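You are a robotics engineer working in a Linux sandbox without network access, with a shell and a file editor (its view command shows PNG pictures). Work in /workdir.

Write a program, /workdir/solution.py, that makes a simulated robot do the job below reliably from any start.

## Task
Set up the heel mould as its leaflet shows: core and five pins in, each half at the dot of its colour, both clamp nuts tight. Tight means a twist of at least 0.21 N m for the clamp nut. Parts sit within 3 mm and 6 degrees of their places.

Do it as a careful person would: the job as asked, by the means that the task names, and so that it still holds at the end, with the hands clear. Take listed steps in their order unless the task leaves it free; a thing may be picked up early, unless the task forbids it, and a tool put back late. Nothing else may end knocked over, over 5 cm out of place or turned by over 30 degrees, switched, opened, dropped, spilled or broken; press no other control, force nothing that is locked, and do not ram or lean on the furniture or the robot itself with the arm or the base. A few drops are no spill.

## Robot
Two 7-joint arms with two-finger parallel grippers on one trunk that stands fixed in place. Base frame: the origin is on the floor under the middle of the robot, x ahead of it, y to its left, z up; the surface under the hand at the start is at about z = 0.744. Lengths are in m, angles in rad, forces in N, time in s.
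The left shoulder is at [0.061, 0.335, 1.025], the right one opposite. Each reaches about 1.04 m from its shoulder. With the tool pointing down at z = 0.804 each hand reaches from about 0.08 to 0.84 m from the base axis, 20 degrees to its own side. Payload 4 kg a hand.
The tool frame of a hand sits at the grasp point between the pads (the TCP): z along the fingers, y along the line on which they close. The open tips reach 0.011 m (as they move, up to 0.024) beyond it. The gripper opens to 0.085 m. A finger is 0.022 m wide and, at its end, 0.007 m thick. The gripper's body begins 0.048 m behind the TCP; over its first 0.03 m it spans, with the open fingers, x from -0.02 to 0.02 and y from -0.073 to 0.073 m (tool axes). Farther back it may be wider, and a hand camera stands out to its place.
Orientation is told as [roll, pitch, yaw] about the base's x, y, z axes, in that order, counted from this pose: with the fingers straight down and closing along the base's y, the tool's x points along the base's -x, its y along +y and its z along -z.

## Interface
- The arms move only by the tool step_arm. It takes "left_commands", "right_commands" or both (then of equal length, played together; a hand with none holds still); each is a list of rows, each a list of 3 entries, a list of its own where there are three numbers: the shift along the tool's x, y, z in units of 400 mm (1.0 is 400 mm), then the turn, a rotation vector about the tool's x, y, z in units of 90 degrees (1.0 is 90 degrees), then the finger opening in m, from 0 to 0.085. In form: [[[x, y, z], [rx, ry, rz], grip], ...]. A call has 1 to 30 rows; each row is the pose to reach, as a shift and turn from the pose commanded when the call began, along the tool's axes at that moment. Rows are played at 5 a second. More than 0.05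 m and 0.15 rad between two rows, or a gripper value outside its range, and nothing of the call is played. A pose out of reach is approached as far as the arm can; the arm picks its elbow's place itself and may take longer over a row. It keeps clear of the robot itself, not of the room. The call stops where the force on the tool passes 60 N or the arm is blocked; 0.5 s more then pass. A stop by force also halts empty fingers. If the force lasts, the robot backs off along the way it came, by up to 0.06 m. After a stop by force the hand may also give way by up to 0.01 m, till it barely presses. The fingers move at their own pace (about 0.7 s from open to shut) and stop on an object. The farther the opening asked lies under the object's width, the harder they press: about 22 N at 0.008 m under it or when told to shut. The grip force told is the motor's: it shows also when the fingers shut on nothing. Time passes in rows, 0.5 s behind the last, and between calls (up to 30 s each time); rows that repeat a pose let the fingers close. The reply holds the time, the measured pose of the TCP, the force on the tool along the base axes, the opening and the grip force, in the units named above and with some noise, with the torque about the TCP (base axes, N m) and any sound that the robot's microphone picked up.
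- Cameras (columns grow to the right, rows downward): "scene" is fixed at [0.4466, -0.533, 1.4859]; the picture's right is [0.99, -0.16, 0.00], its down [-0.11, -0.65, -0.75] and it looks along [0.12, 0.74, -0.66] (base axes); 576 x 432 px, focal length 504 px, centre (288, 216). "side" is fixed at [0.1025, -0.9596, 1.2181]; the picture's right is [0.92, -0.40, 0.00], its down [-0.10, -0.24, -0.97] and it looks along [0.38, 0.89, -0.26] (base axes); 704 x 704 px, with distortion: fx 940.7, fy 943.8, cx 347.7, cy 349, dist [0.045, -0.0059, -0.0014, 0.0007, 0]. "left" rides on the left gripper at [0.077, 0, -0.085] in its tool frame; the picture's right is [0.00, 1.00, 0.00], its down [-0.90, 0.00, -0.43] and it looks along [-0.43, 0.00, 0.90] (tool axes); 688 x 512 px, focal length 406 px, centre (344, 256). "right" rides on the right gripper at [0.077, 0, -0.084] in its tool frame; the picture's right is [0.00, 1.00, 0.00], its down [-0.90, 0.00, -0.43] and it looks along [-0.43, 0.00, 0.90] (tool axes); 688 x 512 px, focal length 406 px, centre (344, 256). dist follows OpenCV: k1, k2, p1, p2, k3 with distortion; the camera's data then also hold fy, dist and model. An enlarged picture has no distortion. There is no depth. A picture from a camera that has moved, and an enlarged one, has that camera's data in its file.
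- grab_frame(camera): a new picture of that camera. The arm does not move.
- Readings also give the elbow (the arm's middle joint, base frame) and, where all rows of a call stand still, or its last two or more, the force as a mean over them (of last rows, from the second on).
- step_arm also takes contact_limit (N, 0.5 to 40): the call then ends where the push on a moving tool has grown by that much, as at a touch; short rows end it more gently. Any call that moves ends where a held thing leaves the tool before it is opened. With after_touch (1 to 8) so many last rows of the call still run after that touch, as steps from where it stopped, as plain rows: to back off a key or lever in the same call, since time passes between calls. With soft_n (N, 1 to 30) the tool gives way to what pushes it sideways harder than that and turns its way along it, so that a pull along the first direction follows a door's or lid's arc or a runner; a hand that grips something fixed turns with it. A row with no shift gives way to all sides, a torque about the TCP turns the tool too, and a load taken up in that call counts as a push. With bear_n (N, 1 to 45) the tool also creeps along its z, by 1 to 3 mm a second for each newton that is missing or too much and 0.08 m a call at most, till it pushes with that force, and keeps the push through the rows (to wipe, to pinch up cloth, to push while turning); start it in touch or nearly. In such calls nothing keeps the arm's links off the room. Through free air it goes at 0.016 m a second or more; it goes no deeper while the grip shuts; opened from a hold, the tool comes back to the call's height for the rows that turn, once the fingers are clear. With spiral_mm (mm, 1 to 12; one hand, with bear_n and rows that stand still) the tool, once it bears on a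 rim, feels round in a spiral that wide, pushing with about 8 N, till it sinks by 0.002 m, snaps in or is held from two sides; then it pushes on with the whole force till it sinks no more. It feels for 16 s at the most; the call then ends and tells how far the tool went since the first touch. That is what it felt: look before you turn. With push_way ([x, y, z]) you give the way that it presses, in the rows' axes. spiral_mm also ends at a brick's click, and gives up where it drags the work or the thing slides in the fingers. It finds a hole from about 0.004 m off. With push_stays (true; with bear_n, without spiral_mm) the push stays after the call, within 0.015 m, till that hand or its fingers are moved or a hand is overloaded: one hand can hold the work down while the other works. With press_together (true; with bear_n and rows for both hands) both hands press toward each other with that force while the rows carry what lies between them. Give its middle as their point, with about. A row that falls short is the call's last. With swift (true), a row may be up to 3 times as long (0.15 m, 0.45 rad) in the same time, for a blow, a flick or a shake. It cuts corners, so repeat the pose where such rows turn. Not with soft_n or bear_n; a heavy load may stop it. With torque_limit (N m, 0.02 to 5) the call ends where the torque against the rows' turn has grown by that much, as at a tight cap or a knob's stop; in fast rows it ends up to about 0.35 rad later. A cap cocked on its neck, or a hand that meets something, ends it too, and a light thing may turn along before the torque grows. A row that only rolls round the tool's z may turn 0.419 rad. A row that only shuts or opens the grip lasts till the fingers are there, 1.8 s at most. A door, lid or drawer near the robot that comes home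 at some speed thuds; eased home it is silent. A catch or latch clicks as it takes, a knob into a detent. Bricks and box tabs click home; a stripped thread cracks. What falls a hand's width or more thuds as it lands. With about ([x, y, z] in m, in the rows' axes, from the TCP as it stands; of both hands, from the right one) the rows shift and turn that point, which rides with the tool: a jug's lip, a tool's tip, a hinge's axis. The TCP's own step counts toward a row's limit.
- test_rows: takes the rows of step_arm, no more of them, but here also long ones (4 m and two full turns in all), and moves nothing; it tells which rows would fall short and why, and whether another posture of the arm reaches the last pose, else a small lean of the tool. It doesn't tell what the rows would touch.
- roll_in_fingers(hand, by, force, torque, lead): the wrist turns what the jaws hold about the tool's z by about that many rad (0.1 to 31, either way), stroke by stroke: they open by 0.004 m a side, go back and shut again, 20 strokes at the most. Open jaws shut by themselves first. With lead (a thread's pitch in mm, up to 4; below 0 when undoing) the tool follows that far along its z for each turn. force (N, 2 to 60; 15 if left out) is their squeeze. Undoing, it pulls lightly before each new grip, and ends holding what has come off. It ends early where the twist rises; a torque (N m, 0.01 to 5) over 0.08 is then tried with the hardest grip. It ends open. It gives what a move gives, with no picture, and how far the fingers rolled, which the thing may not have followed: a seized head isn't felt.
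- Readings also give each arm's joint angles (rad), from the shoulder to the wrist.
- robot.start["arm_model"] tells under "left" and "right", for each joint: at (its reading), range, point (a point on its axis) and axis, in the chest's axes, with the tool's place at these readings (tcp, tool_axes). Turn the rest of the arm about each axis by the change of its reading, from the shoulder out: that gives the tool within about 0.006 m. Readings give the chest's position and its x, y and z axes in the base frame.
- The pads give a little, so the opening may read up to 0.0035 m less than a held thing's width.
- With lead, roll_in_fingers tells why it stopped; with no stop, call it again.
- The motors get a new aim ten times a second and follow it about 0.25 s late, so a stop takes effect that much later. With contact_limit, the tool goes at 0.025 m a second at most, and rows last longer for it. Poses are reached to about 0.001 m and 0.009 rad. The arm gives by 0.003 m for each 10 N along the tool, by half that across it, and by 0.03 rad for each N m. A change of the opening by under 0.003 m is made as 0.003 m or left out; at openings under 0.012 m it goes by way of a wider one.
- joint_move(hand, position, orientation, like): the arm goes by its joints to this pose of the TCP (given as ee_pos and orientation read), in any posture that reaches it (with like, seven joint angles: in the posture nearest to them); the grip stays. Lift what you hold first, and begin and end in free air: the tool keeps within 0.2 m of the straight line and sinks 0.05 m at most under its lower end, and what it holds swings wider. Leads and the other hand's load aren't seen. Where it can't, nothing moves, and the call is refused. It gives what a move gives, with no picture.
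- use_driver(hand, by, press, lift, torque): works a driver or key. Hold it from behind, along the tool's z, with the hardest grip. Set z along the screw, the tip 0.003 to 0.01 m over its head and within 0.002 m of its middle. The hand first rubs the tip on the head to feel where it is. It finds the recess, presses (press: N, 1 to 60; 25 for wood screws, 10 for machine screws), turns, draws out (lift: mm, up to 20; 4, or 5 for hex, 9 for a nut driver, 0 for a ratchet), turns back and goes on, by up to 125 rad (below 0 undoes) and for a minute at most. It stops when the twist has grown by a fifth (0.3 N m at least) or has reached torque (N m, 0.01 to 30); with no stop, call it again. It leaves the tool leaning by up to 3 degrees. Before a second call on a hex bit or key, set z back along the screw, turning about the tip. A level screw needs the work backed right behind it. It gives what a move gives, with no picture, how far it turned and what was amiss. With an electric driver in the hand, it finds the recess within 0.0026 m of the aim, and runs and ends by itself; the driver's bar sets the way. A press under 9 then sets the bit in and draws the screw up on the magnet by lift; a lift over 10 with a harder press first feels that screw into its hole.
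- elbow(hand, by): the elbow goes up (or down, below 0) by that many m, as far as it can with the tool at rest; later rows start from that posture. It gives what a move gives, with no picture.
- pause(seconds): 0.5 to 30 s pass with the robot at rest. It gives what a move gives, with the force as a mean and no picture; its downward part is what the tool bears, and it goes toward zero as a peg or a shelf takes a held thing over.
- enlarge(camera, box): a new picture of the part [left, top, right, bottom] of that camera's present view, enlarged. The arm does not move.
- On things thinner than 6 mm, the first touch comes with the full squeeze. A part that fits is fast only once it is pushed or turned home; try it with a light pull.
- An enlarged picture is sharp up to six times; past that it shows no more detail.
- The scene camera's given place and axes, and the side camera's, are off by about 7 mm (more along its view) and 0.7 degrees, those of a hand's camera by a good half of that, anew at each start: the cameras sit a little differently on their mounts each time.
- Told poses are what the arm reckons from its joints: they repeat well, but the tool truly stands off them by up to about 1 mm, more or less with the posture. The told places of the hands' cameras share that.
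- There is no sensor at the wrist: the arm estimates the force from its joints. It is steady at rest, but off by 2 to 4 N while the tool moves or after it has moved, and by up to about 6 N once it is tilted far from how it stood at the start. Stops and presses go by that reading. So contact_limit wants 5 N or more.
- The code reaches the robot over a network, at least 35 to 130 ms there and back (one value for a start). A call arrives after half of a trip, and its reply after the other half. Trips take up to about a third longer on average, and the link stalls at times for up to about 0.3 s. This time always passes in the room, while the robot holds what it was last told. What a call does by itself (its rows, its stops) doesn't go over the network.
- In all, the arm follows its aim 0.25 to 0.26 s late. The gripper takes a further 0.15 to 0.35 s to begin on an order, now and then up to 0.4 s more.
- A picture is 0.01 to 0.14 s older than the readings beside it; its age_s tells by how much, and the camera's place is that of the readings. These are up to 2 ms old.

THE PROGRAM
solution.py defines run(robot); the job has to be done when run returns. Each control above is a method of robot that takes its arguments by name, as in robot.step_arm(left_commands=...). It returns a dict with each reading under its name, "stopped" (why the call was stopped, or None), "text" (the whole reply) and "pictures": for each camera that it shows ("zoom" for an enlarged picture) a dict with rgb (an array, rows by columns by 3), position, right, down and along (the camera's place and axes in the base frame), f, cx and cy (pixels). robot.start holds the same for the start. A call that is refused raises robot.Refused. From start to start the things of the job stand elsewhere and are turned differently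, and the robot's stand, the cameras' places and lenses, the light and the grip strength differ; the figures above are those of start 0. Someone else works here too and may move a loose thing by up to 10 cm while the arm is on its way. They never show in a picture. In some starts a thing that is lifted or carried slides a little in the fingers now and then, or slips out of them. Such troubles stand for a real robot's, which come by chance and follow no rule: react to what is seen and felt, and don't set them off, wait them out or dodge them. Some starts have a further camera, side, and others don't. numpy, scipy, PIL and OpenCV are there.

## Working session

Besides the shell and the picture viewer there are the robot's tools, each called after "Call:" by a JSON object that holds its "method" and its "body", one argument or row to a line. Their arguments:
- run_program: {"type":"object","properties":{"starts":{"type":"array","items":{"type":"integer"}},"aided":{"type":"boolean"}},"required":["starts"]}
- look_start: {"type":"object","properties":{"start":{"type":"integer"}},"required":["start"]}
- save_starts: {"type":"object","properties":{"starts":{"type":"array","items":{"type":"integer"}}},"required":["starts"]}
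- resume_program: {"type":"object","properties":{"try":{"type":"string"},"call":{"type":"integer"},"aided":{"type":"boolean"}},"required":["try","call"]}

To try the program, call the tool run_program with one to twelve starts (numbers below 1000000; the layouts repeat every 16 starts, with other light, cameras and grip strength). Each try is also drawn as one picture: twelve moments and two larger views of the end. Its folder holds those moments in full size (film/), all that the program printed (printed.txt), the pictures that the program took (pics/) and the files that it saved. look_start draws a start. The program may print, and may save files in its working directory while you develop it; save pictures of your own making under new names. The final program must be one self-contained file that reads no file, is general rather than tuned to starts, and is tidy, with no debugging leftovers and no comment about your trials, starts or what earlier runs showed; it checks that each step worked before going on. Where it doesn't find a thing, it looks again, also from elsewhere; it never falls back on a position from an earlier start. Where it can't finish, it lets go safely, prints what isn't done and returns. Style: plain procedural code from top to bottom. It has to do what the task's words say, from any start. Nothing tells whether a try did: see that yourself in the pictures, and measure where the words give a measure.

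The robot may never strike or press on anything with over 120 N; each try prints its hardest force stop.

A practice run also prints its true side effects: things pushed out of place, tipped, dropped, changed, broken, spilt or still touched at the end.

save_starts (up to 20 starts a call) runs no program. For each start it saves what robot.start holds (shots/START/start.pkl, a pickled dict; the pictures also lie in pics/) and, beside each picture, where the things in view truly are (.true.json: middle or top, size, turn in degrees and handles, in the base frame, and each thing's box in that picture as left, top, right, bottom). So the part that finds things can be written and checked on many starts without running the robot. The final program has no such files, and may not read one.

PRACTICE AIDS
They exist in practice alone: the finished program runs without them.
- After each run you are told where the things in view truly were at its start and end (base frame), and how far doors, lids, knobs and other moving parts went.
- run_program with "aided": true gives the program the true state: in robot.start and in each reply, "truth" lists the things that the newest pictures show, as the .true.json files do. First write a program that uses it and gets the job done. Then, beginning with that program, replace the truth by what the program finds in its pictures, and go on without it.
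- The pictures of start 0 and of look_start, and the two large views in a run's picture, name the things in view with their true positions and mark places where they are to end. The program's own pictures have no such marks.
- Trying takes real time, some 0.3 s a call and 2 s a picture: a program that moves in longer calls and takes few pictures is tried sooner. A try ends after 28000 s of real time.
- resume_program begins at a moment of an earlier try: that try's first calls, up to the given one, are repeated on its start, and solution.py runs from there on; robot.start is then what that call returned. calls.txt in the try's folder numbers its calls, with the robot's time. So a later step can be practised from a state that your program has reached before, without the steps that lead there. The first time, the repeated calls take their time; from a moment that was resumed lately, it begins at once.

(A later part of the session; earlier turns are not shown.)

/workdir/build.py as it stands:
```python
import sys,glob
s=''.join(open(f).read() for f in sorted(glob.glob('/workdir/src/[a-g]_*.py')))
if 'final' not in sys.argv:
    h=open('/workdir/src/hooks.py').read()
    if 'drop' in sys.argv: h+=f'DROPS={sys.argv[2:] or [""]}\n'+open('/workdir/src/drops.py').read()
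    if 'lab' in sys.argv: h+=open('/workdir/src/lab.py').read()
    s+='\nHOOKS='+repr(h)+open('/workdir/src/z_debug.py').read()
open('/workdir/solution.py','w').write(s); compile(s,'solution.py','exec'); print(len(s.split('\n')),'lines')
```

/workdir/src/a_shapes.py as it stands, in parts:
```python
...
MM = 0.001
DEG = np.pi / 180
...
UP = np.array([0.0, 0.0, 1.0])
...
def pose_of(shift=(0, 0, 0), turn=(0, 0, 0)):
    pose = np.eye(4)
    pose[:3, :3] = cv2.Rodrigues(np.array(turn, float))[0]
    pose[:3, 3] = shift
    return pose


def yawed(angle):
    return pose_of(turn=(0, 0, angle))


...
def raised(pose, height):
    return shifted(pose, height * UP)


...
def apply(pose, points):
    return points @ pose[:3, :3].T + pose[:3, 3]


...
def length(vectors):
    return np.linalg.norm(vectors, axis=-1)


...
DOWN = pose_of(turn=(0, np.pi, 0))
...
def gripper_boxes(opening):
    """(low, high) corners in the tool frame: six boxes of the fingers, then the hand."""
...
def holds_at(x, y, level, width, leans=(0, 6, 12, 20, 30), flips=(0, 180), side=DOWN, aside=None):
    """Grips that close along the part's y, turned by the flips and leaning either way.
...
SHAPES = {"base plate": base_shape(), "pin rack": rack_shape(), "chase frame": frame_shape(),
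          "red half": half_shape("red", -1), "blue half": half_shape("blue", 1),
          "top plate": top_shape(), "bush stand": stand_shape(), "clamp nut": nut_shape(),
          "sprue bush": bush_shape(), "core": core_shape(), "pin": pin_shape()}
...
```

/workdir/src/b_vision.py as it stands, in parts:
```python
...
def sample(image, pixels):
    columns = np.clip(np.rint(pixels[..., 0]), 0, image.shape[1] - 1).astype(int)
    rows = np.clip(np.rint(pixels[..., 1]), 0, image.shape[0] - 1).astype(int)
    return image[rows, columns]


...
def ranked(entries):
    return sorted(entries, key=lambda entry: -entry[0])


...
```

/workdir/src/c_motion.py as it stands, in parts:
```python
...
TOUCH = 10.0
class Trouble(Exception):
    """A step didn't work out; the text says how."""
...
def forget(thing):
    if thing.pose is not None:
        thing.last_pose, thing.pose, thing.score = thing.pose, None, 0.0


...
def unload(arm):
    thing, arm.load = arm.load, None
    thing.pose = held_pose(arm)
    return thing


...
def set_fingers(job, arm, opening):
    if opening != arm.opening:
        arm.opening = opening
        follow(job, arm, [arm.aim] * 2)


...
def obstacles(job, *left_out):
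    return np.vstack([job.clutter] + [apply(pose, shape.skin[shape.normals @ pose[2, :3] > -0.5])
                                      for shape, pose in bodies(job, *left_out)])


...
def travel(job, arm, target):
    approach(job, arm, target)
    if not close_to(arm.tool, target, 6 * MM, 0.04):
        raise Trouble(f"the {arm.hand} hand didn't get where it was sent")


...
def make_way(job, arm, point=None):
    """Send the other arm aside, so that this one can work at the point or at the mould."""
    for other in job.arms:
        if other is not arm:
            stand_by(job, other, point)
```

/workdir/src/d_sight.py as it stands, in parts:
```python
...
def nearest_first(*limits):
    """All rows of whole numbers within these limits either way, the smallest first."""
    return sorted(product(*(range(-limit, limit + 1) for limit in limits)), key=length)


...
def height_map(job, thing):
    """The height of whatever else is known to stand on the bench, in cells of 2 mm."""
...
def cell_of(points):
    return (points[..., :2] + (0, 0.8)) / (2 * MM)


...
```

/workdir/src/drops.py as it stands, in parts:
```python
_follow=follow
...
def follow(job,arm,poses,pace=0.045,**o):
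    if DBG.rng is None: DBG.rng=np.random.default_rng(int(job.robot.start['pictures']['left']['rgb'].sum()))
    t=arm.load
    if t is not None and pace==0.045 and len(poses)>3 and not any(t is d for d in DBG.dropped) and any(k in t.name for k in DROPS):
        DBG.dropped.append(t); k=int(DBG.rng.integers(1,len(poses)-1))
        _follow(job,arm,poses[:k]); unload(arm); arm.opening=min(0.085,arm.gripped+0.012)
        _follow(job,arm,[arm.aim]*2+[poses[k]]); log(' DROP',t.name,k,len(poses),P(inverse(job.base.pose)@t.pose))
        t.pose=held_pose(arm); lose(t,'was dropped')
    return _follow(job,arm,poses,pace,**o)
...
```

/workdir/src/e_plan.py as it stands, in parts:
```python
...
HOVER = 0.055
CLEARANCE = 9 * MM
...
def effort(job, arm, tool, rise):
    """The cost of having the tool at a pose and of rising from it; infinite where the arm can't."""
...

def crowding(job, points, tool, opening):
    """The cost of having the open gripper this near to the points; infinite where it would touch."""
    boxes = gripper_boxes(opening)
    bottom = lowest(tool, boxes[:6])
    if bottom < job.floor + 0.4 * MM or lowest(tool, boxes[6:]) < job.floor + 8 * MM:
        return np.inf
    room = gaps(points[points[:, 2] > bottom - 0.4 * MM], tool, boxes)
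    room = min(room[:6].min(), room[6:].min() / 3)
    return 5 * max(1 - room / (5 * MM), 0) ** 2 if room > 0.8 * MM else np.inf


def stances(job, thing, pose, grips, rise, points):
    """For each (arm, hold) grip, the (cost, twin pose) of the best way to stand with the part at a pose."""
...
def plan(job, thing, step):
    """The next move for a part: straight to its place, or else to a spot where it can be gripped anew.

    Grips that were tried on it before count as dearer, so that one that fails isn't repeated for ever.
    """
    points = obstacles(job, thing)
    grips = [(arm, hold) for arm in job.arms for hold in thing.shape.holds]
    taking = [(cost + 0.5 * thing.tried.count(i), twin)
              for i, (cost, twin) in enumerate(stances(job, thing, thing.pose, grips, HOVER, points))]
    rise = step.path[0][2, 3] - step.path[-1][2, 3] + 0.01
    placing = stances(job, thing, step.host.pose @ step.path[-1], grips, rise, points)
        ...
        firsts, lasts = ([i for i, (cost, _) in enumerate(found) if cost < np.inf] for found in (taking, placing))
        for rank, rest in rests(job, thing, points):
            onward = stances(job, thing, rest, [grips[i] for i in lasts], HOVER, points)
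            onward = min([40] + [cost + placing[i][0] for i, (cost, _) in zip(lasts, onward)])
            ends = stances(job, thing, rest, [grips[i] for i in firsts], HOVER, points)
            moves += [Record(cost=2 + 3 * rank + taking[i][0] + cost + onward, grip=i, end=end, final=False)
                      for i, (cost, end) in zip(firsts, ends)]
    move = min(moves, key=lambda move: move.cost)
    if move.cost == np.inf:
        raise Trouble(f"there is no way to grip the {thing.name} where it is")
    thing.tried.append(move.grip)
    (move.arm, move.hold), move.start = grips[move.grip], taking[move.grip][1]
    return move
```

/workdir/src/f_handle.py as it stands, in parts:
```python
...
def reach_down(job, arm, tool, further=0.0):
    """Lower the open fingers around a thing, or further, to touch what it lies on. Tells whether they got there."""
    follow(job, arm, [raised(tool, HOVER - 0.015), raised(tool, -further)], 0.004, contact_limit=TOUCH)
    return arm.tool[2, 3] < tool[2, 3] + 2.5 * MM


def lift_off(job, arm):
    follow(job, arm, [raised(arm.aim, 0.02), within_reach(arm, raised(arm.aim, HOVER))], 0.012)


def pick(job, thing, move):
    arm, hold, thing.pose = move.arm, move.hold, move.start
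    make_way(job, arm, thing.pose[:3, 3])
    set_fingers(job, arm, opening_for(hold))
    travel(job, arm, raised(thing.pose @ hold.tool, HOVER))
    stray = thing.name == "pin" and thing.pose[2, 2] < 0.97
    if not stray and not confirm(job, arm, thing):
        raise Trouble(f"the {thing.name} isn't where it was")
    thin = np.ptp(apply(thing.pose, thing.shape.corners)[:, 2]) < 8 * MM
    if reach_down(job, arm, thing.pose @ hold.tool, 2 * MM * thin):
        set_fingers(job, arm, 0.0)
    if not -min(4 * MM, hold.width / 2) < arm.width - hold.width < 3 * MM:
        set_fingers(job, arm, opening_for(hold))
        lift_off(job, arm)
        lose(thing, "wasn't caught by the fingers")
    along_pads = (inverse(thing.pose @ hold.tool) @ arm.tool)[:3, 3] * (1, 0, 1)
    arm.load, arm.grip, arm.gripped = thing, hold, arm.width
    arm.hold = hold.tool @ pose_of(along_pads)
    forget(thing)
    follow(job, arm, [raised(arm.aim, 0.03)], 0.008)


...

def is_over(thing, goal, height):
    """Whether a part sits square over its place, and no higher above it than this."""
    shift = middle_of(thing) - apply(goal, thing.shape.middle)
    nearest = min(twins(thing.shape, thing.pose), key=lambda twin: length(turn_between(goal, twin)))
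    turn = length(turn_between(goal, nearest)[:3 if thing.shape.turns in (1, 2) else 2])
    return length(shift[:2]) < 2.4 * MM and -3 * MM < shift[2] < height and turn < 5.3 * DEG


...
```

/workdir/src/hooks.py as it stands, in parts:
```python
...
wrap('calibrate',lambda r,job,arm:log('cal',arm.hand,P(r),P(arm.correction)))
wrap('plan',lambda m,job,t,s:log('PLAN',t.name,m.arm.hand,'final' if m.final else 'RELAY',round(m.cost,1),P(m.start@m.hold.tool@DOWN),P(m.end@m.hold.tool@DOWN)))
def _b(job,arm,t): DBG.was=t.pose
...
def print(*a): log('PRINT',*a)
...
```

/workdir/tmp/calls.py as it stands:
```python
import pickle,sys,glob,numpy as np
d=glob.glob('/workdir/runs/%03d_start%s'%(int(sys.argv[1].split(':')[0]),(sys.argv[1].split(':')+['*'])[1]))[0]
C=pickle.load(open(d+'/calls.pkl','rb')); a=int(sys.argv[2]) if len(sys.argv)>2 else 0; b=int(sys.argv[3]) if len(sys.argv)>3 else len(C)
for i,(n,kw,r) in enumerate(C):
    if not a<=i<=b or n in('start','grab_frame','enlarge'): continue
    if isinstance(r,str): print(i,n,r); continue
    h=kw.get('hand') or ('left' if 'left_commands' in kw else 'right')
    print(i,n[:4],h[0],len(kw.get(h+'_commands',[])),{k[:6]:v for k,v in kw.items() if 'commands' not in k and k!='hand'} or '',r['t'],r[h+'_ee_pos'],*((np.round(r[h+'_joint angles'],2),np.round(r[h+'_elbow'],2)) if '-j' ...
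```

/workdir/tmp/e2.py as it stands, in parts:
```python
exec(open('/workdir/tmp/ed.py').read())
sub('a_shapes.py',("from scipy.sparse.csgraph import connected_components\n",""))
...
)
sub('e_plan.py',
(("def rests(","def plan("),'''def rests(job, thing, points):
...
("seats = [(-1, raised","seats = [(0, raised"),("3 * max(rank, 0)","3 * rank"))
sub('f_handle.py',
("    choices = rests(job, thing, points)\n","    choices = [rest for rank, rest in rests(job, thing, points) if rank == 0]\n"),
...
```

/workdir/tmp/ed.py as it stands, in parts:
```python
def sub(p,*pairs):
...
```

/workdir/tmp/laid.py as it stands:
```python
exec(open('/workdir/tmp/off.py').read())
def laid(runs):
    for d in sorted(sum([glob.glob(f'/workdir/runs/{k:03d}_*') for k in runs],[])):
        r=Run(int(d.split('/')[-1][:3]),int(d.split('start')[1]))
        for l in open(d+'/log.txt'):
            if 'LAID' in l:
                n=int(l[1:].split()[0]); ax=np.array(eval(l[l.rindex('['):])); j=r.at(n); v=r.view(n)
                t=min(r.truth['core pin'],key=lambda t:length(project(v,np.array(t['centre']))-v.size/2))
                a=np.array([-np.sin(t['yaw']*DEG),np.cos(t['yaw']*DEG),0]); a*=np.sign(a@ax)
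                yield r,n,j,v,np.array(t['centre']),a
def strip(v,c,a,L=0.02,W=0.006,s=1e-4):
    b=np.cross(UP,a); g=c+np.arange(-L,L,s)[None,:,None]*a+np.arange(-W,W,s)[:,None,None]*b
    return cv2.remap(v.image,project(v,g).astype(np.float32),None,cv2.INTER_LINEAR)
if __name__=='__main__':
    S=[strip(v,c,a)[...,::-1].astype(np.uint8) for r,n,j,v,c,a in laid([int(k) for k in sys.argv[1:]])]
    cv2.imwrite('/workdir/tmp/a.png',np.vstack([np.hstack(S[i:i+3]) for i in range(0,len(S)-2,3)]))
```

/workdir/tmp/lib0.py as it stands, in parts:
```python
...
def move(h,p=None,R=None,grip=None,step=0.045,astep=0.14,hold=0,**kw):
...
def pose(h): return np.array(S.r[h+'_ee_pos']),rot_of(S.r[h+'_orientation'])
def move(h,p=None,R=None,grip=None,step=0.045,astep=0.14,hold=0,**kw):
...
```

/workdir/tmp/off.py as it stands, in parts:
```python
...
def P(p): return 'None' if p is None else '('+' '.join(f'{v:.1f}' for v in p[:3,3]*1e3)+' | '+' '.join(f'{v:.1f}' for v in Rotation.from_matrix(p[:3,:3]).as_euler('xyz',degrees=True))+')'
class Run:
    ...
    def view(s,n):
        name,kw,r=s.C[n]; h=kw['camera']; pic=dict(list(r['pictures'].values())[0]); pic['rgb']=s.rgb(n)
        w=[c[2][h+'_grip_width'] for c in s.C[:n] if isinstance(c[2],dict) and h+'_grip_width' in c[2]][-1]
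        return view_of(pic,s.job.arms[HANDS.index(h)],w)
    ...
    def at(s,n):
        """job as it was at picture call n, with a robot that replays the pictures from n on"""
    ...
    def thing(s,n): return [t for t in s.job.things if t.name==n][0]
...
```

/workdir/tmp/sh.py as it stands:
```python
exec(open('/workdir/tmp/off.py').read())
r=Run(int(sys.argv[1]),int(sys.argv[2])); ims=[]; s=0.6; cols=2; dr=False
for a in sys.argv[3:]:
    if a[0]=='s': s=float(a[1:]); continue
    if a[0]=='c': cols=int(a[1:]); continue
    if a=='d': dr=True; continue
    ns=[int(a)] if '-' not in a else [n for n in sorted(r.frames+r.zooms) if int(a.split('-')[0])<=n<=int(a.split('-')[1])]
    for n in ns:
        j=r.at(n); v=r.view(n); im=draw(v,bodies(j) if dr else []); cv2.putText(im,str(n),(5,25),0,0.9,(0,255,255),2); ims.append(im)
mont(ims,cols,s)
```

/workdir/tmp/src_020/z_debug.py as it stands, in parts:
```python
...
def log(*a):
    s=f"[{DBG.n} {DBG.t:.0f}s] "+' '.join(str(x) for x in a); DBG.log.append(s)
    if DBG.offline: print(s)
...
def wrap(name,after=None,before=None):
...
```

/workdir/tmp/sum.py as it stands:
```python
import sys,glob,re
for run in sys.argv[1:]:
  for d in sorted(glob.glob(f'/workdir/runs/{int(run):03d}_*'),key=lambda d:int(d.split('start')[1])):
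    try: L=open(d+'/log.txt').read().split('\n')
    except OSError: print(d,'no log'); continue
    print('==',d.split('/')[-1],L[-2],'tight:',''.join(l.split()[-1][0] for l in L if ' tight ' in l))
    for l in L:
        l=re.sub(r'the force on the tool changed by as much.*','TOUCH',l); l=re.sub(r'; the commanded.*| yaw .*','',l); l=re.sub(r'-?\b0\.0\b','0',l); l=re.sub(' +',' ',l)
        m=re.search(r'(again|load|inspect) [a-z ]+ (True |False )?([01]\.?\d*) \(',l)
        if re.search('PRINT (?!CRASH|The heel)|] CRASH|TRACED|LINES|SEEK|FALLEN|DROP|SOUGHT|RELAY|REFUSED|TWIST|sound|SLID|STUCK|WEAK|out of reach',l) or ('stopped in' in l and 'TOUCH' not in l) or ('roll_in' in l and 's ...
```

```bash
cd /workdir && export OMP_NUM_THREADS=1 OPENBLAS_NUM_THREADS=1 && grep -E "^\[(36[5-9]|3[7-9][0-9]|4[01][0-9]|42[01]) " runs/025_start1/log.txt | cut -c1-220; python3 - <<'EOF'
exec(open('tmp/off.py').read())
r=Run(25,1); print([n for n in r.zooms if 360<n<422])
EOF
```

```text
[365 649s]  TRACED 0.69 (649.4 -96.2 758.4 | 70.0 90.0 0.0) err [-71.5   9.7   3.4] tilt 0 yaw -91.0
[365 649s]  SOUGHT pin 0.69 (649.4 -96.2 758.4 | 70.0 90.0 0.0) err [-71.5   9.7   3.4] tilt 0 yaw -91.0
[365 649s] PLAN pin right final 6.7 (661.4 -129.2 781.6 | 0.0 45.0 -70.0) (592.1 -149.7 787.0 | 0.0 -45.0 83.9)
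[373 676s]  picked 0.004 0.004 35.8
[379 683s]  load pin 0.92 (1.2 -0.3 0.5 | -0.1 0.5 0.1)  err [-131.5   -6.    28.8] tilt 0 yaw -91.0
[380 685s]   < step_arm stopped in row 4 (right hand): the force on the tool changed by as much as was asked; the commanded pose now lies on the row's line, as far along as the tool got | stopped in row 4 (right hand): t
[381 686s]   < step_arm stopped in row 3 (right hand): the force on the tool changed by as much as was asked; the commanded pose now lies on the row's line, as far along as the tool got | stopped in row 3 (right hand): t
[382 688s]   < step_arm stopped in row 3 (right hand): the force on the tool changed by as much as was asked; the commanded pose now lies on the row's line, as far along as the tool got | stopped in row 3 (right hand): t
[383 689s]   < step_arm stopped in row 3 (right hand): the force on the tool changed by as much as was asked; the commanded pose now lies on the row's line, as far along as the tool got | stopped in row 3 (right hand): t
[383 689s]  steered (0.8 -0.1 8.3 | 0.0 0.1 -0.0)
[384 691s]   < step_arm stopped in row 6 (right hand): the force on the tool changed by as much as was asked; the commanded pose now lies on the row's line, as far along as the tool got | stopped in row 6 (right hand): t
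[384 691s]  STUCK (0.7 -0.1 15.3 | 0.0 0.1 -0.0) [-0.4, 1.8, 1.2]
[389 691s]  load pin 0.95 (-0.1 0.2 -0.2 | 0.0 0.2 -0.2)  err [-131.5   -5.8   27.4] tilt 0 yaw -91.0
[390 693s]   < step_arm stopped in row 3 (right hand): the force on the tool changed by as much as was asked; the commanded pose now lies on the row's line, as far along as the tool got | stopped in row 3 (right hand): t
[390 693s]  steered (0.6 0.1 8.5 | -0.1 0.3 0.1)
[391 695s]   < step_arm stopped in row 5 (right hand): the force on the tool changed by as much as was asked; the commanded pose now lies on the row's line, as far along as the tool got | stopped in row 5 (right hand): t
[391 695s]  STUCK (0.6 0.1 15.5 | -0.1 0.3 0.1) [-1.1, 2.0, 0.9]
[396 695s]  load pin 0.89 (-0.0 -0.1 0.1 | -0.0 0.0 -0.0)  err [-131.4   -5.8   27.3] tilt 0 yaw -91.0
[397 697s]   < step_arm stopped in row 3 (right hand): the force on the tool changed by as much as was asked; the commanded pose now lies on the row's line, as far along as the tool got | stopped in row 3 (right hand): t
[398 698s]   < step_arm stopped in row 3 (right hand): the force on the tool changed by as much as was asked; the commanded pose now lies on the row's line, as far along as the tool got | stopped in row 3 (right hand): t
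[399 700s]   < step_arm stopped in row 4 (right hand): the force on the tool changed by as much as was asked; the commanded pose now lies on the row's line, as far along as the tool got | stopped in row 4 (right hand): t
[400 701s]   < step_arm stopped in row 4 (right hand): the force on the tool changed by as much as was asked; the commanded pose now lies on the row's line, as far along as the tool got | stopped in row 4 (right hand): t
[400 701s]  steered (1.9 0.2 9.4 | 0.1 -0.1 0.1)
[401 702s]   < step_arm stopped in row 4 (right hand): the force on the tool changed by as much as was asked; the commanded pose now lies on the row's line, as far along as the tool got | stopped in row 4 (right hand): t
[401 702s]  STUCK (1.9 0.2 16.4 | 0.1 -0.1 0.1) [-1.8, -0.1, -0.9]
[406 703s]  load pin 0.9 (0.8 0.2 0.1 | -0.1 -0.1 0.2)  err [-131.6   -5.3   27.7] tilt 0 yaw -91.0
[407 705s]   < step_arm stopped in row 3 (right hand): the force on the tool changed by as much as was asked; the commanded pose now lies on the row's line, as far along as the tool got | stopped in row 3 (right hand): t
[407 705s]  steered (0.3 0.2 7.7 | 0.0 -0.0 -0.1)
[408 707s]   < step_arm stopped in row 5 (right hand): the force on the tool changed by as much as was asked; the commanded pose now lies on the row's line, as far along as the tool got | stopped in row 5 (right hand): t
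[408 707s]  STUCK (0.3 0.2 14.6 | -0.0 0.1 -0.0) [-2.4, 0.7, -0.7]
[409 707s] PRINT the pin won't go in
[414 710s]  load pin 0.83 (-0.2 0.2 0.5 | -0.0 -0.3 0.5)  err [ 1.2  0.1 24.6] tilt 0 yaw -91.0
[418 714s]  steered (-0.4 0.3 -0.7 | 0.1 -0.0 -0.3)
[419 716s]  lowered (0.1 -0.1 -0.9 | 0.1 -0.0 -0.3) [-0.9, -0.9, -0.4]
[421 718s]  SEEK pin [ 726. -153.   11.]
[365, 376, 378, 379, 386, 388, 389, 393, 395, 396, 403, 405, 406, 411, 413, 414]
```

```bash
cd /workdir && export OMP_NUM_THREADS=1 OPENBLAS_NUM_THREADS=1 && python3 tmp/calls.py 25:1 375 392 -j | cut -c1-260; python3 tmp/sh.py 25 1 365 386 388 389 s0.6 c2; python3 - <<'EOF'
exec(open('tmp/off.py').read())
r=Run(25,1); print(r.C[384][2]['text'])
EOF
```

```text
375 step r 2  683.2 [0.5918, -0.1485, 0.8055] [-0.16  0.92 -0.14  1.63 -0.97  0.85 -0.84] [ 0.39 -0.39  1.28] 
380 step r 4 {'contac': 10.0} 685.0 [0.592, -0.1484, 0.8039] [-0.17  0.92 -0.15  1.63 -0.98  0.84 -0.83] [ 0.39 -0.39  1.28] STOP
381 step r 3 {'contac': 10.0} 686.3 [0.592, -0.1484, 0.8038] [-0.17  0.93 -0.15  1.63 -0.98  0.85 -0.83] [ 0.39 -0.39  1.28] STOP
382 step r 3 {'contac': 10.0} 687.6 [0.592, -0.1484, 0.8038] [-0.17  0.92 -0.15  1.63 -0.98  0.85 -0.83] [ 0.39 -0.39  1.28] STOP
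383 step r 3 {'contac': 10.0} 688.9 [0.592, -0.1484, 0.8037] [-0.17  0.92 -0.15  1.63 -0.98  0.85 -0.83] [ 0.39 -0.39  1.28] STOP
384 step r 11 {'contac': 10.0} 690.7 [0.592, -0.1485, 0.8037] [-0.17  0.92 -0.15  1.63 -0.98  0.85 -0.83] [ 0.39 -0.39  1.28] STOP
385 step r 1  691.4 [0.592, -0.1484, 0.8037] [-0.17  0.92 -0.15  1.63 -0.98  0.85 -0.83] [ 0.39 -0.39  1.28] 
390 step r 3 {'contac': 10.0} 693.1 [0.592, -0.1485, 0.8037] [-0.17  0.92 -0.15  1.63 -0.98  0.85 -0.83] [ 0.39 -0.39  1.28] STOP
391 step r 11 {'contac': 10.0} 694.7 [0.592, -0.1485, 0.8037] [-0.17  0.92 -0.15  1.63 -0.98  0.85 -0.83] [ 0.39 -0.39  1.28] STOP
392 step r 1  695.4 [0.592, -0.1485, 0.8037] [-0.17  0.92 -0.15  1.63 -0.98  0.85 -0.83] [ 0.39 -0.39  1.28] 
t: 690.7
left_ee_pos: [0.4908, 0.1582, 0.9913]
left_orientation: [-0.002, -0.334, -1.187]
left_force: [0.6, 0.7, 0.8]
left_moment: [0.11, 0.12, -0.38]
left_grip_width: 0.0847
left_finger_force: 0.1
left_joint angles: [0.812, 0.358, 0.838, 1.775, -0.658, 1.077, -1.67]
left_elbow: [0.17, 0.225, 1.4171]
right_ee_pos: [0.592, -0.1485, 0.8037]
right_orientation: [-0.003, -0.792, 1.466]
right_force: [-0.4, 1.8, 1.2]
right_moment: [-0.18, 0.03, -0.07]
right_grip_width: 0.004
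right_finger_force: 36.2
right_joint angles: [-0.169, 0.925, -0.15, 1.63, -0.979, 0.848, -0.829]
right_elbow: [0.3898, -0.392, 1.2791]
right joints allow a turn about the tool's z of: [2.269, -5.411]
chest position: [-0.0001, -0.0, 1.025]
chest axes: [[1.0, 0.0, 0.0], [0.0, 1.0, 0.0], [0.0, 0.0, 1.0]]
stopped in row 6 (right hand): the force on the tool changed by as much as was asked; the commanded pose now lies on the row's line, as far along as the tool got
```

View /workdir/tmp/a.png

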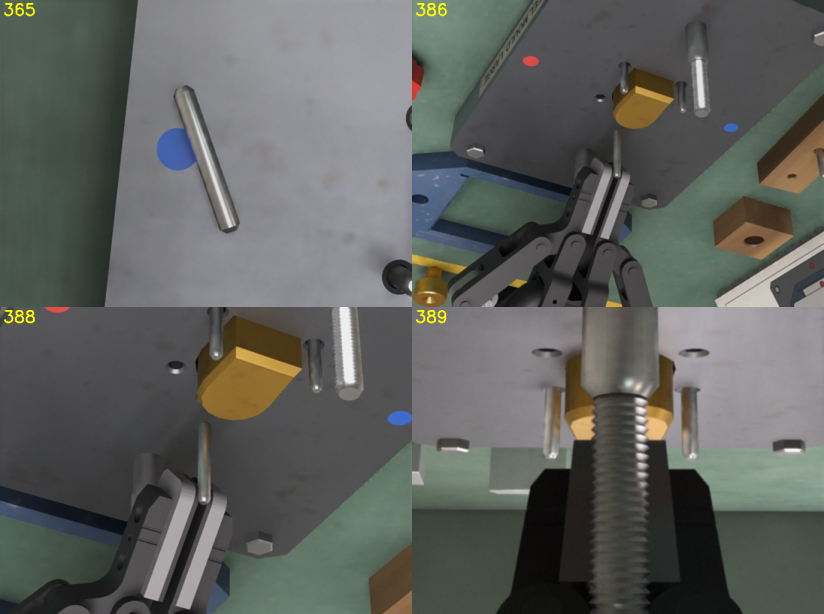

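```bash
cd /workdir && export OMP_NUM_THREADS=1 OPENBLAS_NUM_THREADS=1 && python3 - <<'EOF'
__name__='x'
exec(open('tmp/laid.py').read())
r=Run(25,1); ims=[]
for n,p in ((365,(649.4,-96.2,758.4,70)),(604,(678.5,-138.0,736.2,-52))):
    r.at(n); v=r.view(n); pose=pose_of(np.array(p[:3])*MM,Rotation.from_euler('xyz',(p[3],90,0),degrees=True).as_rotvec())
    s=strip(v,apply(pose,SHAPES['pin'].middle),pose[:3,2],s=5e-5); ims.append(s[...,::-1].astype(np.uint8))
    g=np.gradient(s[96:145:4,::4,2].mean(0)); print(g.max(),g.min())
cv2.imwrite('tmp/a.png',np.vstack(ims))
EOF
```

```text
43.165245 -27.571991
45.300766 -18.45477
```

View /workdir/tmp/a.png

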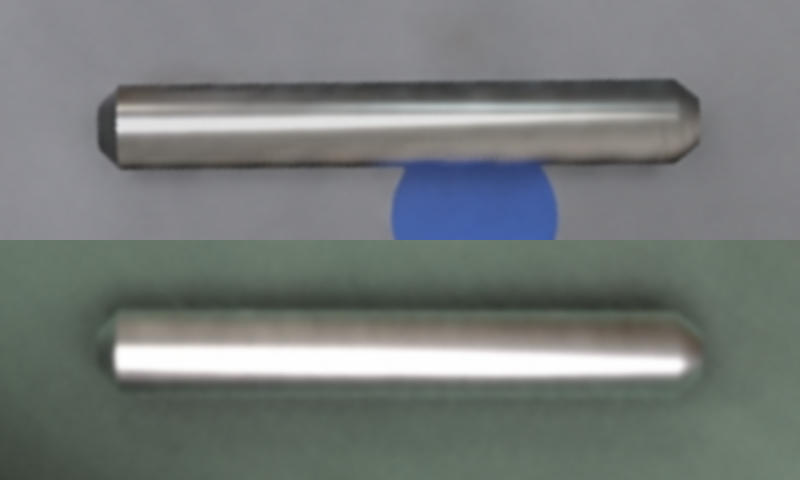

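```bash
cd /workdir && export OMP_NUM_THREADS=1 OPENBLAS_NUM_THREADS=1 && cat > tmp/e3.py <<'EOF'
exec(open('/workdir/tmp/ed.py').read())
sub('e_plan.py',
(("def crowding(","    bottom ="),'''def crowding(job, points, tool, opening):
    """The cost of having the gripper this near to the points, open and as it closes; infinite where it would touch."""
    boxes = gripper_boxes(opening)
    boxes[:3, 0, 1] -= CLEARANCE / 2
    boxes[3:6, 1, 1] += CLEARANCE / 2
'''),
('''    if move.cost == np.inf:
        raise Trouble(f"there is no way to grip the {thing.name} where it is")
''','''    if move.cost == np.inf:
        return None
'''),
("or else to a spot where it can be gripped anew.\n","or else to a spot where it can be gripped anew, or None.\n"),
("""taking[move.grip][1]
    return move
""","""taking[move.grip][1]
    return move


def plan_drag(job, thing):
    \"\"\"How to draw a part that can't be gripped to the nearest pose where it can, with the shut fingertips on it.

    Gives the arm, its pose on the part and the displacements on the way. A pin only rolls if it is drawn sideways.
    \"\"\"
    points, heights, skin = obstacles(job, thing), height_map(job, thing), apply(thing.pose, thing.shape.skin)
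    spot = skin[np.argmax(3 * skin[:, 2] - length((skin - skin.mean(0))[:, :2]))]
    grips = list(product(job.arms, thing.shape.holds))
    touches = list(product(job.arms, holds_at(*spot / MM, 0, (0, 12, 30), range(0, 360, 15))))
    heading = yawed(np.arctan2(thing.pose[1, 2], thing.pose[0, 2]))
    for x, y, turn in nearest_first(6, 6 * (thing.name != "pin"), 3)[1:]:
        shift = apply(heading, 0.012 * np.array([x, y, 0]))
        sweep = [pose_of(spot + share * shift, share * turn * 20 * DEG * UP) @ pose_of(-spot)
                 for share in np.linspace(0, 1, 5)]
        overlaps = [(sample(heights, cell_of(apply(move, skin))) > skin[:, 2] + 2 * MM).sum() for move in sweep]
        if max(overlaps) > overlaps[0]:
            continue
        if ranked(stances(job, thing, sweep[-1] @ thing.pose, grips, HOVER, points))[-1][0] < 3.5:
            cost, arm, tool = ranked((sum(effort(job, arm, pose, HOVER) + crowding(job, points, pose, 0)
                                          for pose in sweep[::2] @ touch.tool), arm, touch.tool)
                                     for arm, touch in touches)[-1]
            if cost < np.inf:
                return arm, tool, sweep
    raise Trouble(f"there is no way to get at the {thing.name}")
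"""))
sub('f_handle.py',
("def is_over(",'''def drag(job, thing):
    arm, tool, sweep = plan_drag(job, thing)
    make_way(job, arm, tool[:3, 3])
    set_fingers(job, arm, 0.0)
    travel(job, arm, raised(tool, HOVER))
    if reach_down(job, arm, tool, 3 * MM):
        follow(job, arm, [arm.aim] * 3 + [move @ arm.aim for move in sweep], 0.004,
               bear_n=TOUCH, push_way=(-arm.aim[2, :3]).tolist())
        thing.pose = sweep[-1] @ thing.pose
    lift_off(job, arm)
    forget(thing)


def is_over('''),
("""    pick(job, thing, move)
    if not move.final:""","""    if move is None:
        drag(job, thing)
        return
    pick(job, thing, move)
    if not move.final:"""))
sub('drops.py',("_follow(job,arm,poses[:k]); unload(arm); arm.opening=min(0.085,arm.gripped+0.012)\n        _follow(job,arm,[arm.aim]*2+[poses[k]])","_follow(job,arm,poses[:k]); unload(arm); arm.opening=min(0.085,arm.gripped+0.006)\n        _follow(job,arm,poses[k:min(k+6,len(poses)-1)])"),("rng.integers(1,len(poses)-1)","rng.integers(0,len(poses)-3)"))
sub('hooks.py',("wrap('plan',lambda m,job,t,s:log(","wrap('plan_drag',lambda r,job,t:log(' DRAG',t.name,r[0].hand,P(r[1]@DOWN),P(r[2][-1]@r[1]@DOWN),'to',P(r[2][-1]@t.pose)))\nwrap('plan',lambda m,job,t,s:m and log("))
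EOF
python3 tmp/e3.py; sed -i 's/TRACED|LINES/DRAG|TRACED|LINES/; s/float(m\[3\])<0.68/(0.35 if "inspect pin" in l else 0)<float(m[3])<0.68/; s/and .nut. not in l)/and "nut" not in l and float(m[3])>.35)/' tmp/sum.py; python3 - <<'EOF'
exec(open('tmp/off.py').read())
r=Run(25,1)
for n,name,p in ((604,'pin',(678.5,-138.0,736.2,-52,90,0)),(714,'top plate',(481.5,-45.7,734.1,0,0,72.3))):
    j=r.at(n); t=[t for t in j.things if t.name==name and not t.seated][0]; t.pose=pose_of(np.array(p[:3])*MM,Rotation.from_euler('xyz',p[3:],degrees=True).as_rotvec())
    t0=time.time(); a,tool,sw=plan_drag(j,t); print(a.hand,P(tool@DOWN),P(sw[-1]@tool@DOWN),time.time()-t0)
EOF
python3 build.py drop
```

```text
right (688.1 -126.5 761.7 | 0.0 0.0 165.0) (688.1 -126.5 761.7 | 0.0 -0.0 -175.0) 1.9221704006195068
right (482.2 -45.5 771.8 | 0.0 -0.0 180.0) (470.2 -45.5 771.8 | 0.0 -0.0 180.0) 1.2631793022155762
1855 lines
```

Call:
{"method": "run_program", "body": {
  "starts": [1,2,3,4],
  "aided": true
}}

```text
start 1: the program ran to its end; ended at 2050 s after 1097 calls; force stops 1, the hardest at 60 N; side effects: none; picture: runs/026_start1/film.png
truly, at the start (base frame, m): pocket core middle [0.554, 0.128, 0.748], turned -16.0 degrees; core pin middle [0.728, -0.024, 0.755], turned -91.0 degrees; core pin middle [0.727, -0.056, 0.755], turned -91.0 degrees; core pin middle [0.727, -0.088, 0.755], turned -91.0 degrees; core pin middle [0.726, -0.12, 0.755], turned -91.0 degrees; core pin middle [0.726, -0.152, 0.755], turned -91.0 degrees; chase frame middle [0.574, -0.284, 0.741], turned -6.0 degrees; red dot mould half middle [0.627, 0.129, 0.748], turned -85.0 degrees; blue dot mould half middle [0.744, 0.035, 0.748], turned 162.0 degrees; top plate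 middle [0.367, 0.052, 0.742], turned -76.0 degrees; sprue bush middle [0.546, -0.399, 0.747], turned 176.0 degrees; clamp nut middle [0.47, -0.154, 0.744], turned -82.0 degrees; clamp nut middle [0.414, -0.247, 0.744], turned 84.0 degrees; red block heel middle [0.492, -0.516, 0.757], turned -84.0 degrees; red block heel middle [0.577, -0.525, 0.757], turned -116.0 degrees; gold trim plate middle [0.649, -0.462, 0.739], turned -81.0 degrees
truly, at the end (base frame, m): pocket core middle [0.596, -0.101, 0.758], turned -96.0 degrees; core pin middle [0.616, -0.086, 0.76], turned 144.0 degrees; core pin middle [0.582, -0.082, 0.76], turned 174.0 degrees; core pin middle [0.594, -0.126, 0.76], turned -6.0 degrees; core pin middle [0.612, -0.118, 0.76], turned 173.0 degrees; core pin middle [0.58, -0.115, 0.76], turned -94.0 degrees; chase frame middle [0.597, -0.105, 0.763], turned -96.0 degrees; red dot mould half middle [0.577, -0.103, 0.77], turned -96.0 degrees; blue dot mould half middle [0.618, -0.107, 0.77], turned -96.0 degrees; top plate middle [0.597, -0.105, 0.79], turned -96.0 degrees; sprue bush middle [0.596, -0.104, 0.796], turned 149.0 degrees; clamp nut middle [0.59, -0.169, 0.813], turned 7.0 degrees; clamp nut middle [0.603, -0.04, 0.813], turned 110.0 degrees; red block heel middle [0.492, -0.516, 0.757], turned -84.0 degrees; red block heel middle [0.577, -0.525, 0.757], turned -116.0 degrees; gold trim plate middle [0.649, -0.462, 0.739], turned -81.0 degrees

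start 2: the program ran to its end; ended at 2127 s after 1099 calls; force stops 0; side effects: none; picture: runs/026_start2/film.png
truly, at the start (base frame, m): pocket core middle [0.471, 0.045, 0.745], turned 63.0 degrees; core pin middle [0.759, -0.068, 0.752], turned -87.0 degrees; core pin middle [0.761, -0.1, 0.752], turned -87.0 degrees; core pin middle [0.762, -0.132, 0.752], turned -87.0 degrees; core pin middle [0.764, -0.164, 0.752], turned -87.0 degrees; core pin middle [0.766, -0.196, 0.752], turned -87.0 degrees; chase frame middle [0.646, -0.361, 0.739], turned 81.0 degrees; red dot mould half middle [0.581, 0.036, 0.745], turned 174.0 degrees; blue dot mould half middle [0.781, 0.058, 0.745], turned -168.0 degrees; top plate middle [0.632, 0.241, 0.739], turned -118.0 degrees; sprue bush middle [0.546, -0.15, 0.743], turned 25.0 degrees; clamp nut middle [0.453, -0.262, 0.741], turned 9.0 degrees; clamp nut middle [0.513, -0.408, 0.741], turned -111.0 degrees; red block heel middle [0.534, -0.55, 0.755], turned -84.0 degrees; red block heel middle [0.619, -0.559, 0.755], turned -116.0 degrees; bush stand middle [0.78, -0.263, 0.742], turned -96.0 degrees
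truly, at the end (base frame, m): pocket core middle [0.637, -0.135, 0.755], turned -97.0 degrees; core pin middle [0.656, -0.12, 0.757], turned -97.0 degrees; core pin middle [0.622, -0.116, 0.757], turned 86.0 degrees; core pin middle [0.634, -0.161, 0.757], turned 24.0 degrees; core pin middle [0.651, -0.151, 0.757], turned 41.0 degrees; core pin middle [0.641, -0.159, 0.756], turned -114.0 degrees; chase frame middle [0.636, -0.139, 0.761], turned -96.0 degrees; red dot mould half middle [0.616, -0.136, 0.767], turned -96.0 degrees; blue dot mould half middle [0.443, 0.016, 0.745], turned 0.0 degrees; top plate middle [0.632, 0.241, 0.739], turned -118.0 degrees; sprue bush middle [0.546, -0.15, 0.743], turned 25.0 degrees; clamp nut middle [0.453, -0.262, 0.741], turned 9.0 degrees; clamp nut middle [0.513, -0.408, 0.741], turned -111.0 degrees; red block heel middle [0.534, -0.55, 0.755], turned -84.0 degrees; red block heel middle [0.619, -0.559, 0.755], turned -116.0 degrees; gold trim plate middle [0.691, -0.496, 0.736], turned -81.0 degrees

start 3: the program ran to its end; ended at 2015 s after 1026 calls; force stops 0; side effects: none; picture: runs/026_start3/film.png
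truly, at the start (base frame, m): pocket core middle [0.557, 0.257, 0.747], turned -103.0 degrees; core pin middle [0.758, 0.262, 0.754], turned -83.0 degrees; core pin middle [0.762, 0.23, 0.754], turned -83.0 degrees; core pin middle [0.766, 0.198, 0.754], turned -83.0 degrees; core pin middle [0.77, 0.166, 0.754], turned -83.0 degrees; core pin middle [0.774, 0.135, 0.754], turned -83.0 degrees; chase frame middle [0.767, -0.188, 0.74], turned 2.0 degrees; red dot mould half middle [0.661, 0.237, 0.747], turned -113.0 degrees; blue dot mould half middle [0.759, 0.385, 0.747], turned 179.0 degrees; top plate middle [0.574, 0.47, 0.741], turned -51.0 degrees; sprue bush middle [0.54, 0.022, 0.747], turned -138.0 degrees; clamp nut middle [0.461, -0.055, 0.743], turned -54.0 degrees; clamp nut middle [0.45, -0.114, 0.743], turned -169.0 degrees; core pin rack middle [0.766, 0.198, 0.742], turned -83.0 degrees
truly, at the end (base frame, m): pocket core middle [0.662, 0.063, 0.757], turned -89.0 degrees; core pin middle [0.679, 0.08, 0.759], turned -11.0 degrees; core pin middle [0.644, 0.079, 0.759], turned 89.0 degrees; core pin middle [0.739, 0.145, 0.736], turned -170.0 degrees; core pin middle [0.679, 0.048, 0.759], turned -96.0 degrees; core pin middle [0.662, 0.069, 0.772], turned 75.0 degrees; chase frame middle [0.662, 0.059, 0.762], turned 91.0 degrees; red dot mould half middle [0.642, 0.058, 0.769], turned -89.0 degrees; blue dot mould half middle [0.682, 0.059, 0.769], turned -89.0 degrees; top plate middle [0.663, 0.06, 0.789], turned -88.0 degrees; sprue bush middle [0.663, 0.06, 0.795], turned 58.0 degrees; clamp nut middle [0.664, -0.006, 0.812], turned 16.0 degrees; clamp nut middle [0.66, 0.124, 0.812], turned -139.0 degrees; red block heel middle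 [0.613, -0.362, 0.756], turned -76.0 degrees; red block heel middle [0.698, -0.36, 0.756], turned -108.0 degrees; gold trim plate middle [0.762, -0.288, 0.738], turned -73.0 degrees

start 4: the program ran to its end; ended at 2009 s after 937 calls; force stops 0; side effects: none; picture: runs/026_start4/film.png
truly, at the start (base frame, m): pocket core middle [0.4, 0.11, 0.751], turned -23.0 degrees; core pin middle [0.692, 0.061, 0.758], turned -83.0 degrees; core pin middle [0.696, 0.029, 0.758], turned -83.0 degrees; core pin middle [0.7, -0.003, 0.758], turned -83.0 degrees; core pin middle [0.703, -0.034, 0.758], turned -83.0 degrees; core pin middle [0.707, -0.066, 0.758], turned -83.0 degrees; chase frame middle [0.588, -0.235, 0.745], turned 1.0 degrees; red dot mould half middle [0.494, 0.223, 0.751], turned -66.0 degrees; blue dot mould half middle [0.717, 0.18, 0.751], turned -116.0 degrees; top plate middle [0.568, 0.345, 0.745], turned -3.0 degrees; sprue bush middle [0.422, -0.015, 0.751], turned -46.0 degrees; clamp nut middle [0.37, -0.08, 0.747], turned -90.0 degrees; clamp nut middle [0.381, -0.211, 0.747], turned -91.0 degrees; red block heel middle [0.495, -0.432, 0.761], turned -79.0 degrees; gold trim plate middle [0.646, -0.364, 0.742], turned -76.0 degrees; bush stand middle [0.715, -0.125, 0.748], turned -91.0 degrees
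truly, at the end (base frame, m): pocket core middle [0.561, -0.01, 0.761], turned -91.0 degrees; core pin middle [0.578, 0.006, 0.763], turned 152.0 degrees; core pin middle [0.544, 0.007, 0.763], turned -32.0 degrees; core pin middle [0.56, -0.036, 0.763], turned -27.0 degrees; core pin middle [0.577, -0.025, 0.763], turned 14.0 degrees; core pin middle [0.567, -0.034, 0.762], turned -118.0 degrees; chase frame middle [0.561, -0.013, 0.767], turned -91.0 degrees; red dot mould half middle [0.357, 0.101, 0.781], turned -120.0 degrees; blue dot mould half middle [0.717, 0.18, 0.751], turned -116.0 degrees; top plate middle [0.568, 0.345, 0.745], turned -3.0 degrees; sprue bush middle [0.422, -0.015, 0.751], turned -46.0 degrees; clamp nut middle [0.37, -0.08, 0.747], turned -90.0 degrees; clamp nut middle [0.381, -0.211, 0.747], turned -91.0 degrees; red block heel middle [0.495, -0.432, 0.761], turned -79.0 degrees; red block heel middle [0.58, -0.433, 0.761], turned -111.0 degrees; gold trim plate middle [0.646, -0.364, 0.742], turned -76.0 degrees
```

```bash
cd /workdir && python3 tmp/sum.py 26 | grep -v -E "SEEK|RELAY|DROP" | sed -E 's/ err .*//' | cut -c1-130 | grep -v -E "SOUGHT .* 0\.[89]" | head -90
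```

```text
== 026_start1 [1097 2050s] cpu 205 tight: 
   [82 160s] again red half 0.1 ()
   [85 160s] SOUGHT core 0.79 (599.0 147.8 734.2 | 0 0 -65.8)
   [168 281s] LINES [(4.7, [627.0, -99.0, 758.0], 0), (1.3, [721.0, -152.0, 764.0], 0.9), (0.8, [837.0, -223.0, 822.0], 0)]
   [171 294s] TRACED 0.77 (642.4 -101.1 758.5 | -167.0 90.0 0)
   [171 294s] SOUGHT pin 0.77 (642.4 -101.1 758.5 | -167.0 90.0 0)
   [186 334s] TRACED 0.88 (385.7 -125.7 736.3 | -150.0 90.0 0)
   [316 521s] LINES [(4.6, [621.0, -75.0, 758.0], 0), (1.2, [722.0, -60.0, 764.0], 0.9), (1.2, [723.0, -29.0, 763.0], 0.8)]
   [319 533s] TRACED 0.79 (636.3 -69.9 758.5 | 162.0 90.0 0)
   [319 533s] SOUGHT pin 0.79 (636.3 -69.9 758.5 | 162.0 90.0 0)
   [336 582s] TRACED 0.89 (485.2 53.7 736.3 | -90.3 90.0 0)
   [418 718s] LINES [(4.4, [651.0, -124.0, 758.0], 0), (1.2, [723.0, -89.0, 764.0], 0.9), (1.2, [720.0, -33.0, 752.0], 0)]
   [421 731s] TRACED 0.68 (657.5 -112.5 758.5 | 124.0 90.0 0)
   [421 731s] SOUGHT pin 0.68 (657.5 -112.5 758.5 | 124.0 90.0 0)
   [546 910s] LINES [(4.3, [647.0, -136.0, 758.0], 0), (3.2, [714.0, -39.0, 752.0], 0), (2.1, [712.0, -143.0, 752.0], 0)]
   [550 925s] TRACED 0.68 (654.5 -121.3 758.5 | 123.0 90.0 0)
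   [550 925s] SOUGHT pin 0.68 (654.5 -121.3 758.5 | 123.0 90.0 0)
   [604 1008s] STUCK (0.3 -0.8 2.4 | 0 0.1 0) [-3.6, -0.5, 4.2]
   [678 1116s] LINES [(4.2, [654.0, -149.0, 758.0], 0), (3.0, [715.0, -27.0, 752.0], 0), (2.8, [714.0, -57.0, 752.0], 0)]
   [682 1131s] TRACED 0.73 (664.1 -138.5 758.5 | 140.0 90.0 0)
   [682 1131s] SOUGHT pin 0.73 (664.1 -138.5 758.5 | 140.0 90.0 0)
   [697 1173s] TRACED 0.91 (485.9 54.2 736.3 | -90.1 90.0 0)
   [715 1209s] < step_arm stops so far: 1, the hardest at 60 N / stopped in row 10 (left hand): the force on the tool passed its l
   [720 1210s] inspect pin False 0.87 (0.2 0 3.5 | -1.1 9.2 -0.1)
   [724 1225s] again pin 0.54 ()
   [724 1225s] PRINT the pin isn't where it was
   [731 1239s] inspect pin True 0.63 (1.5 1.0 -0.1 | 0.6 -4.8 0)
   [731 1239s] SOUGHT pin 0.63 (580.3 -116.1 744.4 | 0.6 -4.8 -96.1)
   [749 1276s] FALLEN chase frame 0.9
   [781 1333s] inspect red half False 0.24 (-0.5 0.8 -0.2 | 0.1 -0.9 0)
   [824 1422s] FALLEN blue half 0.9
   [890 1608s] inspect top plate False 0.26 (-0.2 -0.4 0.3 | 0.1 0.6 0.6)
   [894 1618s] DRAG top plate right (486.0 -85.2 772.2 | 0 0 180.0) (471.6 -94.2 772.2 | 0 0 180.0) to (471.0 -94.6 734.5 | 0 0 87
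   [902 1644s] again clamp nut 0.11 ()
   [943 1713s] FALLEN sprue bush 0
   [981 1793s] SOUGHT clamp nut 0.79 (436.5 -321.9 752.2 | -180.0 0 167.0)
   [1004 1858s] again clamp nut 0.49 ()
   [1004 1858s] PRINT the clamp nut isn't where it was
   [1061 1978s] inspect clamp nut False 0.16 (-0.1 1.0 0.9 | 3.4 0.8 1.6)
   [1075 2008s] FALLEN clamp nut 0.92
== 026_start2 [1099 2127s] cpu 196 tight: 
   [87 169s] again red half 0.39 ()
   [112 230s] STUCK (-0.5 0.6 2.6 | 0.4 0 -0.1) [1.7, 2.6, 3.6]
   [196 358s] LINES [(5.8, [802.0, -207.0, 734.0], 0), (2.4, [791.0, -202.0, 750.0], 0), (1.1, [641.0, -159.0, 756.0], 0)]
   [199 372s] TRACED 0.87 (816.2 -213.3 733.9 | -155.0 90.0 0)
   [199 372s] DRAG pin right (801.3 -206.9 761.2 | 0 12.0 -165.0) (812.2 -212.0 761.2 | 0 12.0 -165.0) to (827.1 -218.4 733.9 | -1
   [207 396s] TRACED 0.87 (826.7 -217.3 733.9 | -155.0 90.0 0)
   [250 452s] SOUGHT pin 0.78 (758.8 -69.2 736.7 | -0.2 -1.1 93.1)
   [329 576s] LINES [(4.5, [731.0, -102.0, 739.0], 0.3), (2.8, [717.0, -95.0, 756.0], 0), (1.7, [749.0, -104.0, 750.0], 0)]
   [332 588s] TRACED 0.85 (745.1 -103.7 733.5 | 0 70.0 172.0)
   [341 618s] PRINT the pin wasn't caught by the fingers
   [388 692s] LINES [(4.5, [731.0, -102.0, 734.0], 0), (2.6, [717.0, -99.0, 756.0], 0), (1.6, [748.0, -102.0, 750.0], 0)]
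   [391 704s] TRACED 0.85 (745.8 -104.1 733.9 | -172.0 90.0 0)
   [405 747s] TRACED 0.86 (454.7 -149.7 733.9 | 178.7 90.0 0)
   [486 894s] LINES [(5.5, [729.0, -147.0, 734.0], 0), (2.4, [725.0, -149.0, 756.0], 0), (1.7, [744.0, -75.0, 750.0], 0)]
   [489 907s] TRACED 0.82 (742.9 -148.6 733.9 | -174.0 90.0 0)
   [504 951s] TRACED 0.86 (454.4 -150.0 733.9 | -180.0 90.0 0)
   [517 988s] load pin 0.79 (-0.2 -0.8 -1.1 | 0.6 5.7 1.1) SLID
   [591 1107s] LINES [(5.5, [675.0, -151.0, 756.0], 0), (1.6, [744.0, -69.0, 750.0], 0), (1.4, [759.0, -75.0, 762.0], 0.9)]
   [594 1121s] TRACED 0.79 (689.1 -154.2 756.1 | -161.0 90.0 0)
   [594 1121s] SOUGHT pin 0.79 (689.1 -154.2 756.1 | -161.0 90.0 0)
   [640 1197s] load pin 0.65 (0.2 0.4 -0.7 | 0.3 1.6 -0.2)
   [711 1304s] LINES [(3.2, [655.0, -165.0, 756.0], 0), (1.8, [760.0, -205.0, 750.0], 0), (1.5, [755.0, -64.0, 761.0], 0.8)]
   [715 1318s] TRACED 0.71 (663.3 -166.1 756.1 | -161.0 90.0 0)
   [715 1318s] SOUGHT pin 0.71 (663.3 -166.1 756.1 | -161.0 90.0 0)
   [715 1318s] PRINT there is no way to get at the pin
   [715 1318s] PRINT GAVE UP pin [([-21.0, 17.0, 3.0], 0), ([-21.0, -17.0, 3.0], 5), ([21.0, -1.0, 3.0], 2), ([10.0, 15.0, 3.0], 5
   [762 1444s] inspect red half False 0.21 (-0.8 0.2 -0.3 | -0.4 -0.2 1.1)
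   [766 1454s] DRAG red half right (553.5 -83.7 795.3 | 0 0 180.0) (546.7 -93.5 795.3 | 0 0 180.0) to (534.2 -100.7 731.9 | -90.0 
   [778 1496s] SOUGHT red half 0.69 (534.4 -86.4 731.9 | -90.0 0 -34.7)
   [784 1522s] again red half 0.54 ()
   [784 1522s] PRINT the red half isn't where it was
   [801 1564s] FALLEN red half 0.84
   [845 1684s] inspect blue half False 0.97 (0.4 -0.1 2.3 | 0.5 -3.6 -0.8)
   [851 1693s] inspect blue half False 0.95 (0.6 -0.2 2.2 | 0.5 -3.6 -0.6)
   [866 1717s] inspect blue half False 0.95 (1.0 0.2 2.3 | 0.5 -3.6 -0.8)
   [872 1725s] inspect blue half False 0.93 (0.8 -0.2 2.3 | 0.4 -3.4 -0.5)
   [889 1752s] inspect blue half False 0.95 (0.3 0.9 2.1 | 0.5 -3.4 -0.2)
   [895 1760s] inspect blue half False 0.96 (0.2 0.3 2.2 | 0.4 -3.4 -0.1)
   [910 1783s] inspect blue half False 0.96 (-0.1 0.2 2.8 | -0.6 -3.1 -0.3)
   [916 1792s] inspect blue half False 0.94 (-0.4 -0.1 2.2 | 0.4 -3.5 -0.4)
   [927 1811s] STUCK (-0.4 0.3 3.9 | -0.1 -0.1 -0.1) [0.2, -0.3, 3.7]
   [932 1820s] STUCK (-0.3 0.3 3.5 | -0.1 -0.2 0.3) [-1.5, -0.6, 4.1]
   [937 1828s] STUCK (-0.2 0.4 3.1 | 0 -0.5 -0.2) [-0.6, -0.7, 3.1]
   [942 1837s] STUCK (0.4 0 4.0 | 0 -0.1 0.3) [-0.8, -0.2, 3.1]
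   [943 1839s] PRINT the blue half won't go in
   [969 1908s] inspect blue half False 0.96 (0.3 0.9 2.2 | 0.3 -3.6 0)
   [975 1917s] inspect blue half False 0.97 (0.2 0.6 2.1 | 0.3 -3.6 0)
   [990 1944s] inspect blue half False 0.95 (0.3 0.4 2.3 | 0.5 -3.5 -0.4)
   [996 1952s] inspect blue half False 0.95 (0.2 0 2.2 | 0.4 -3.4 -0.2)
```

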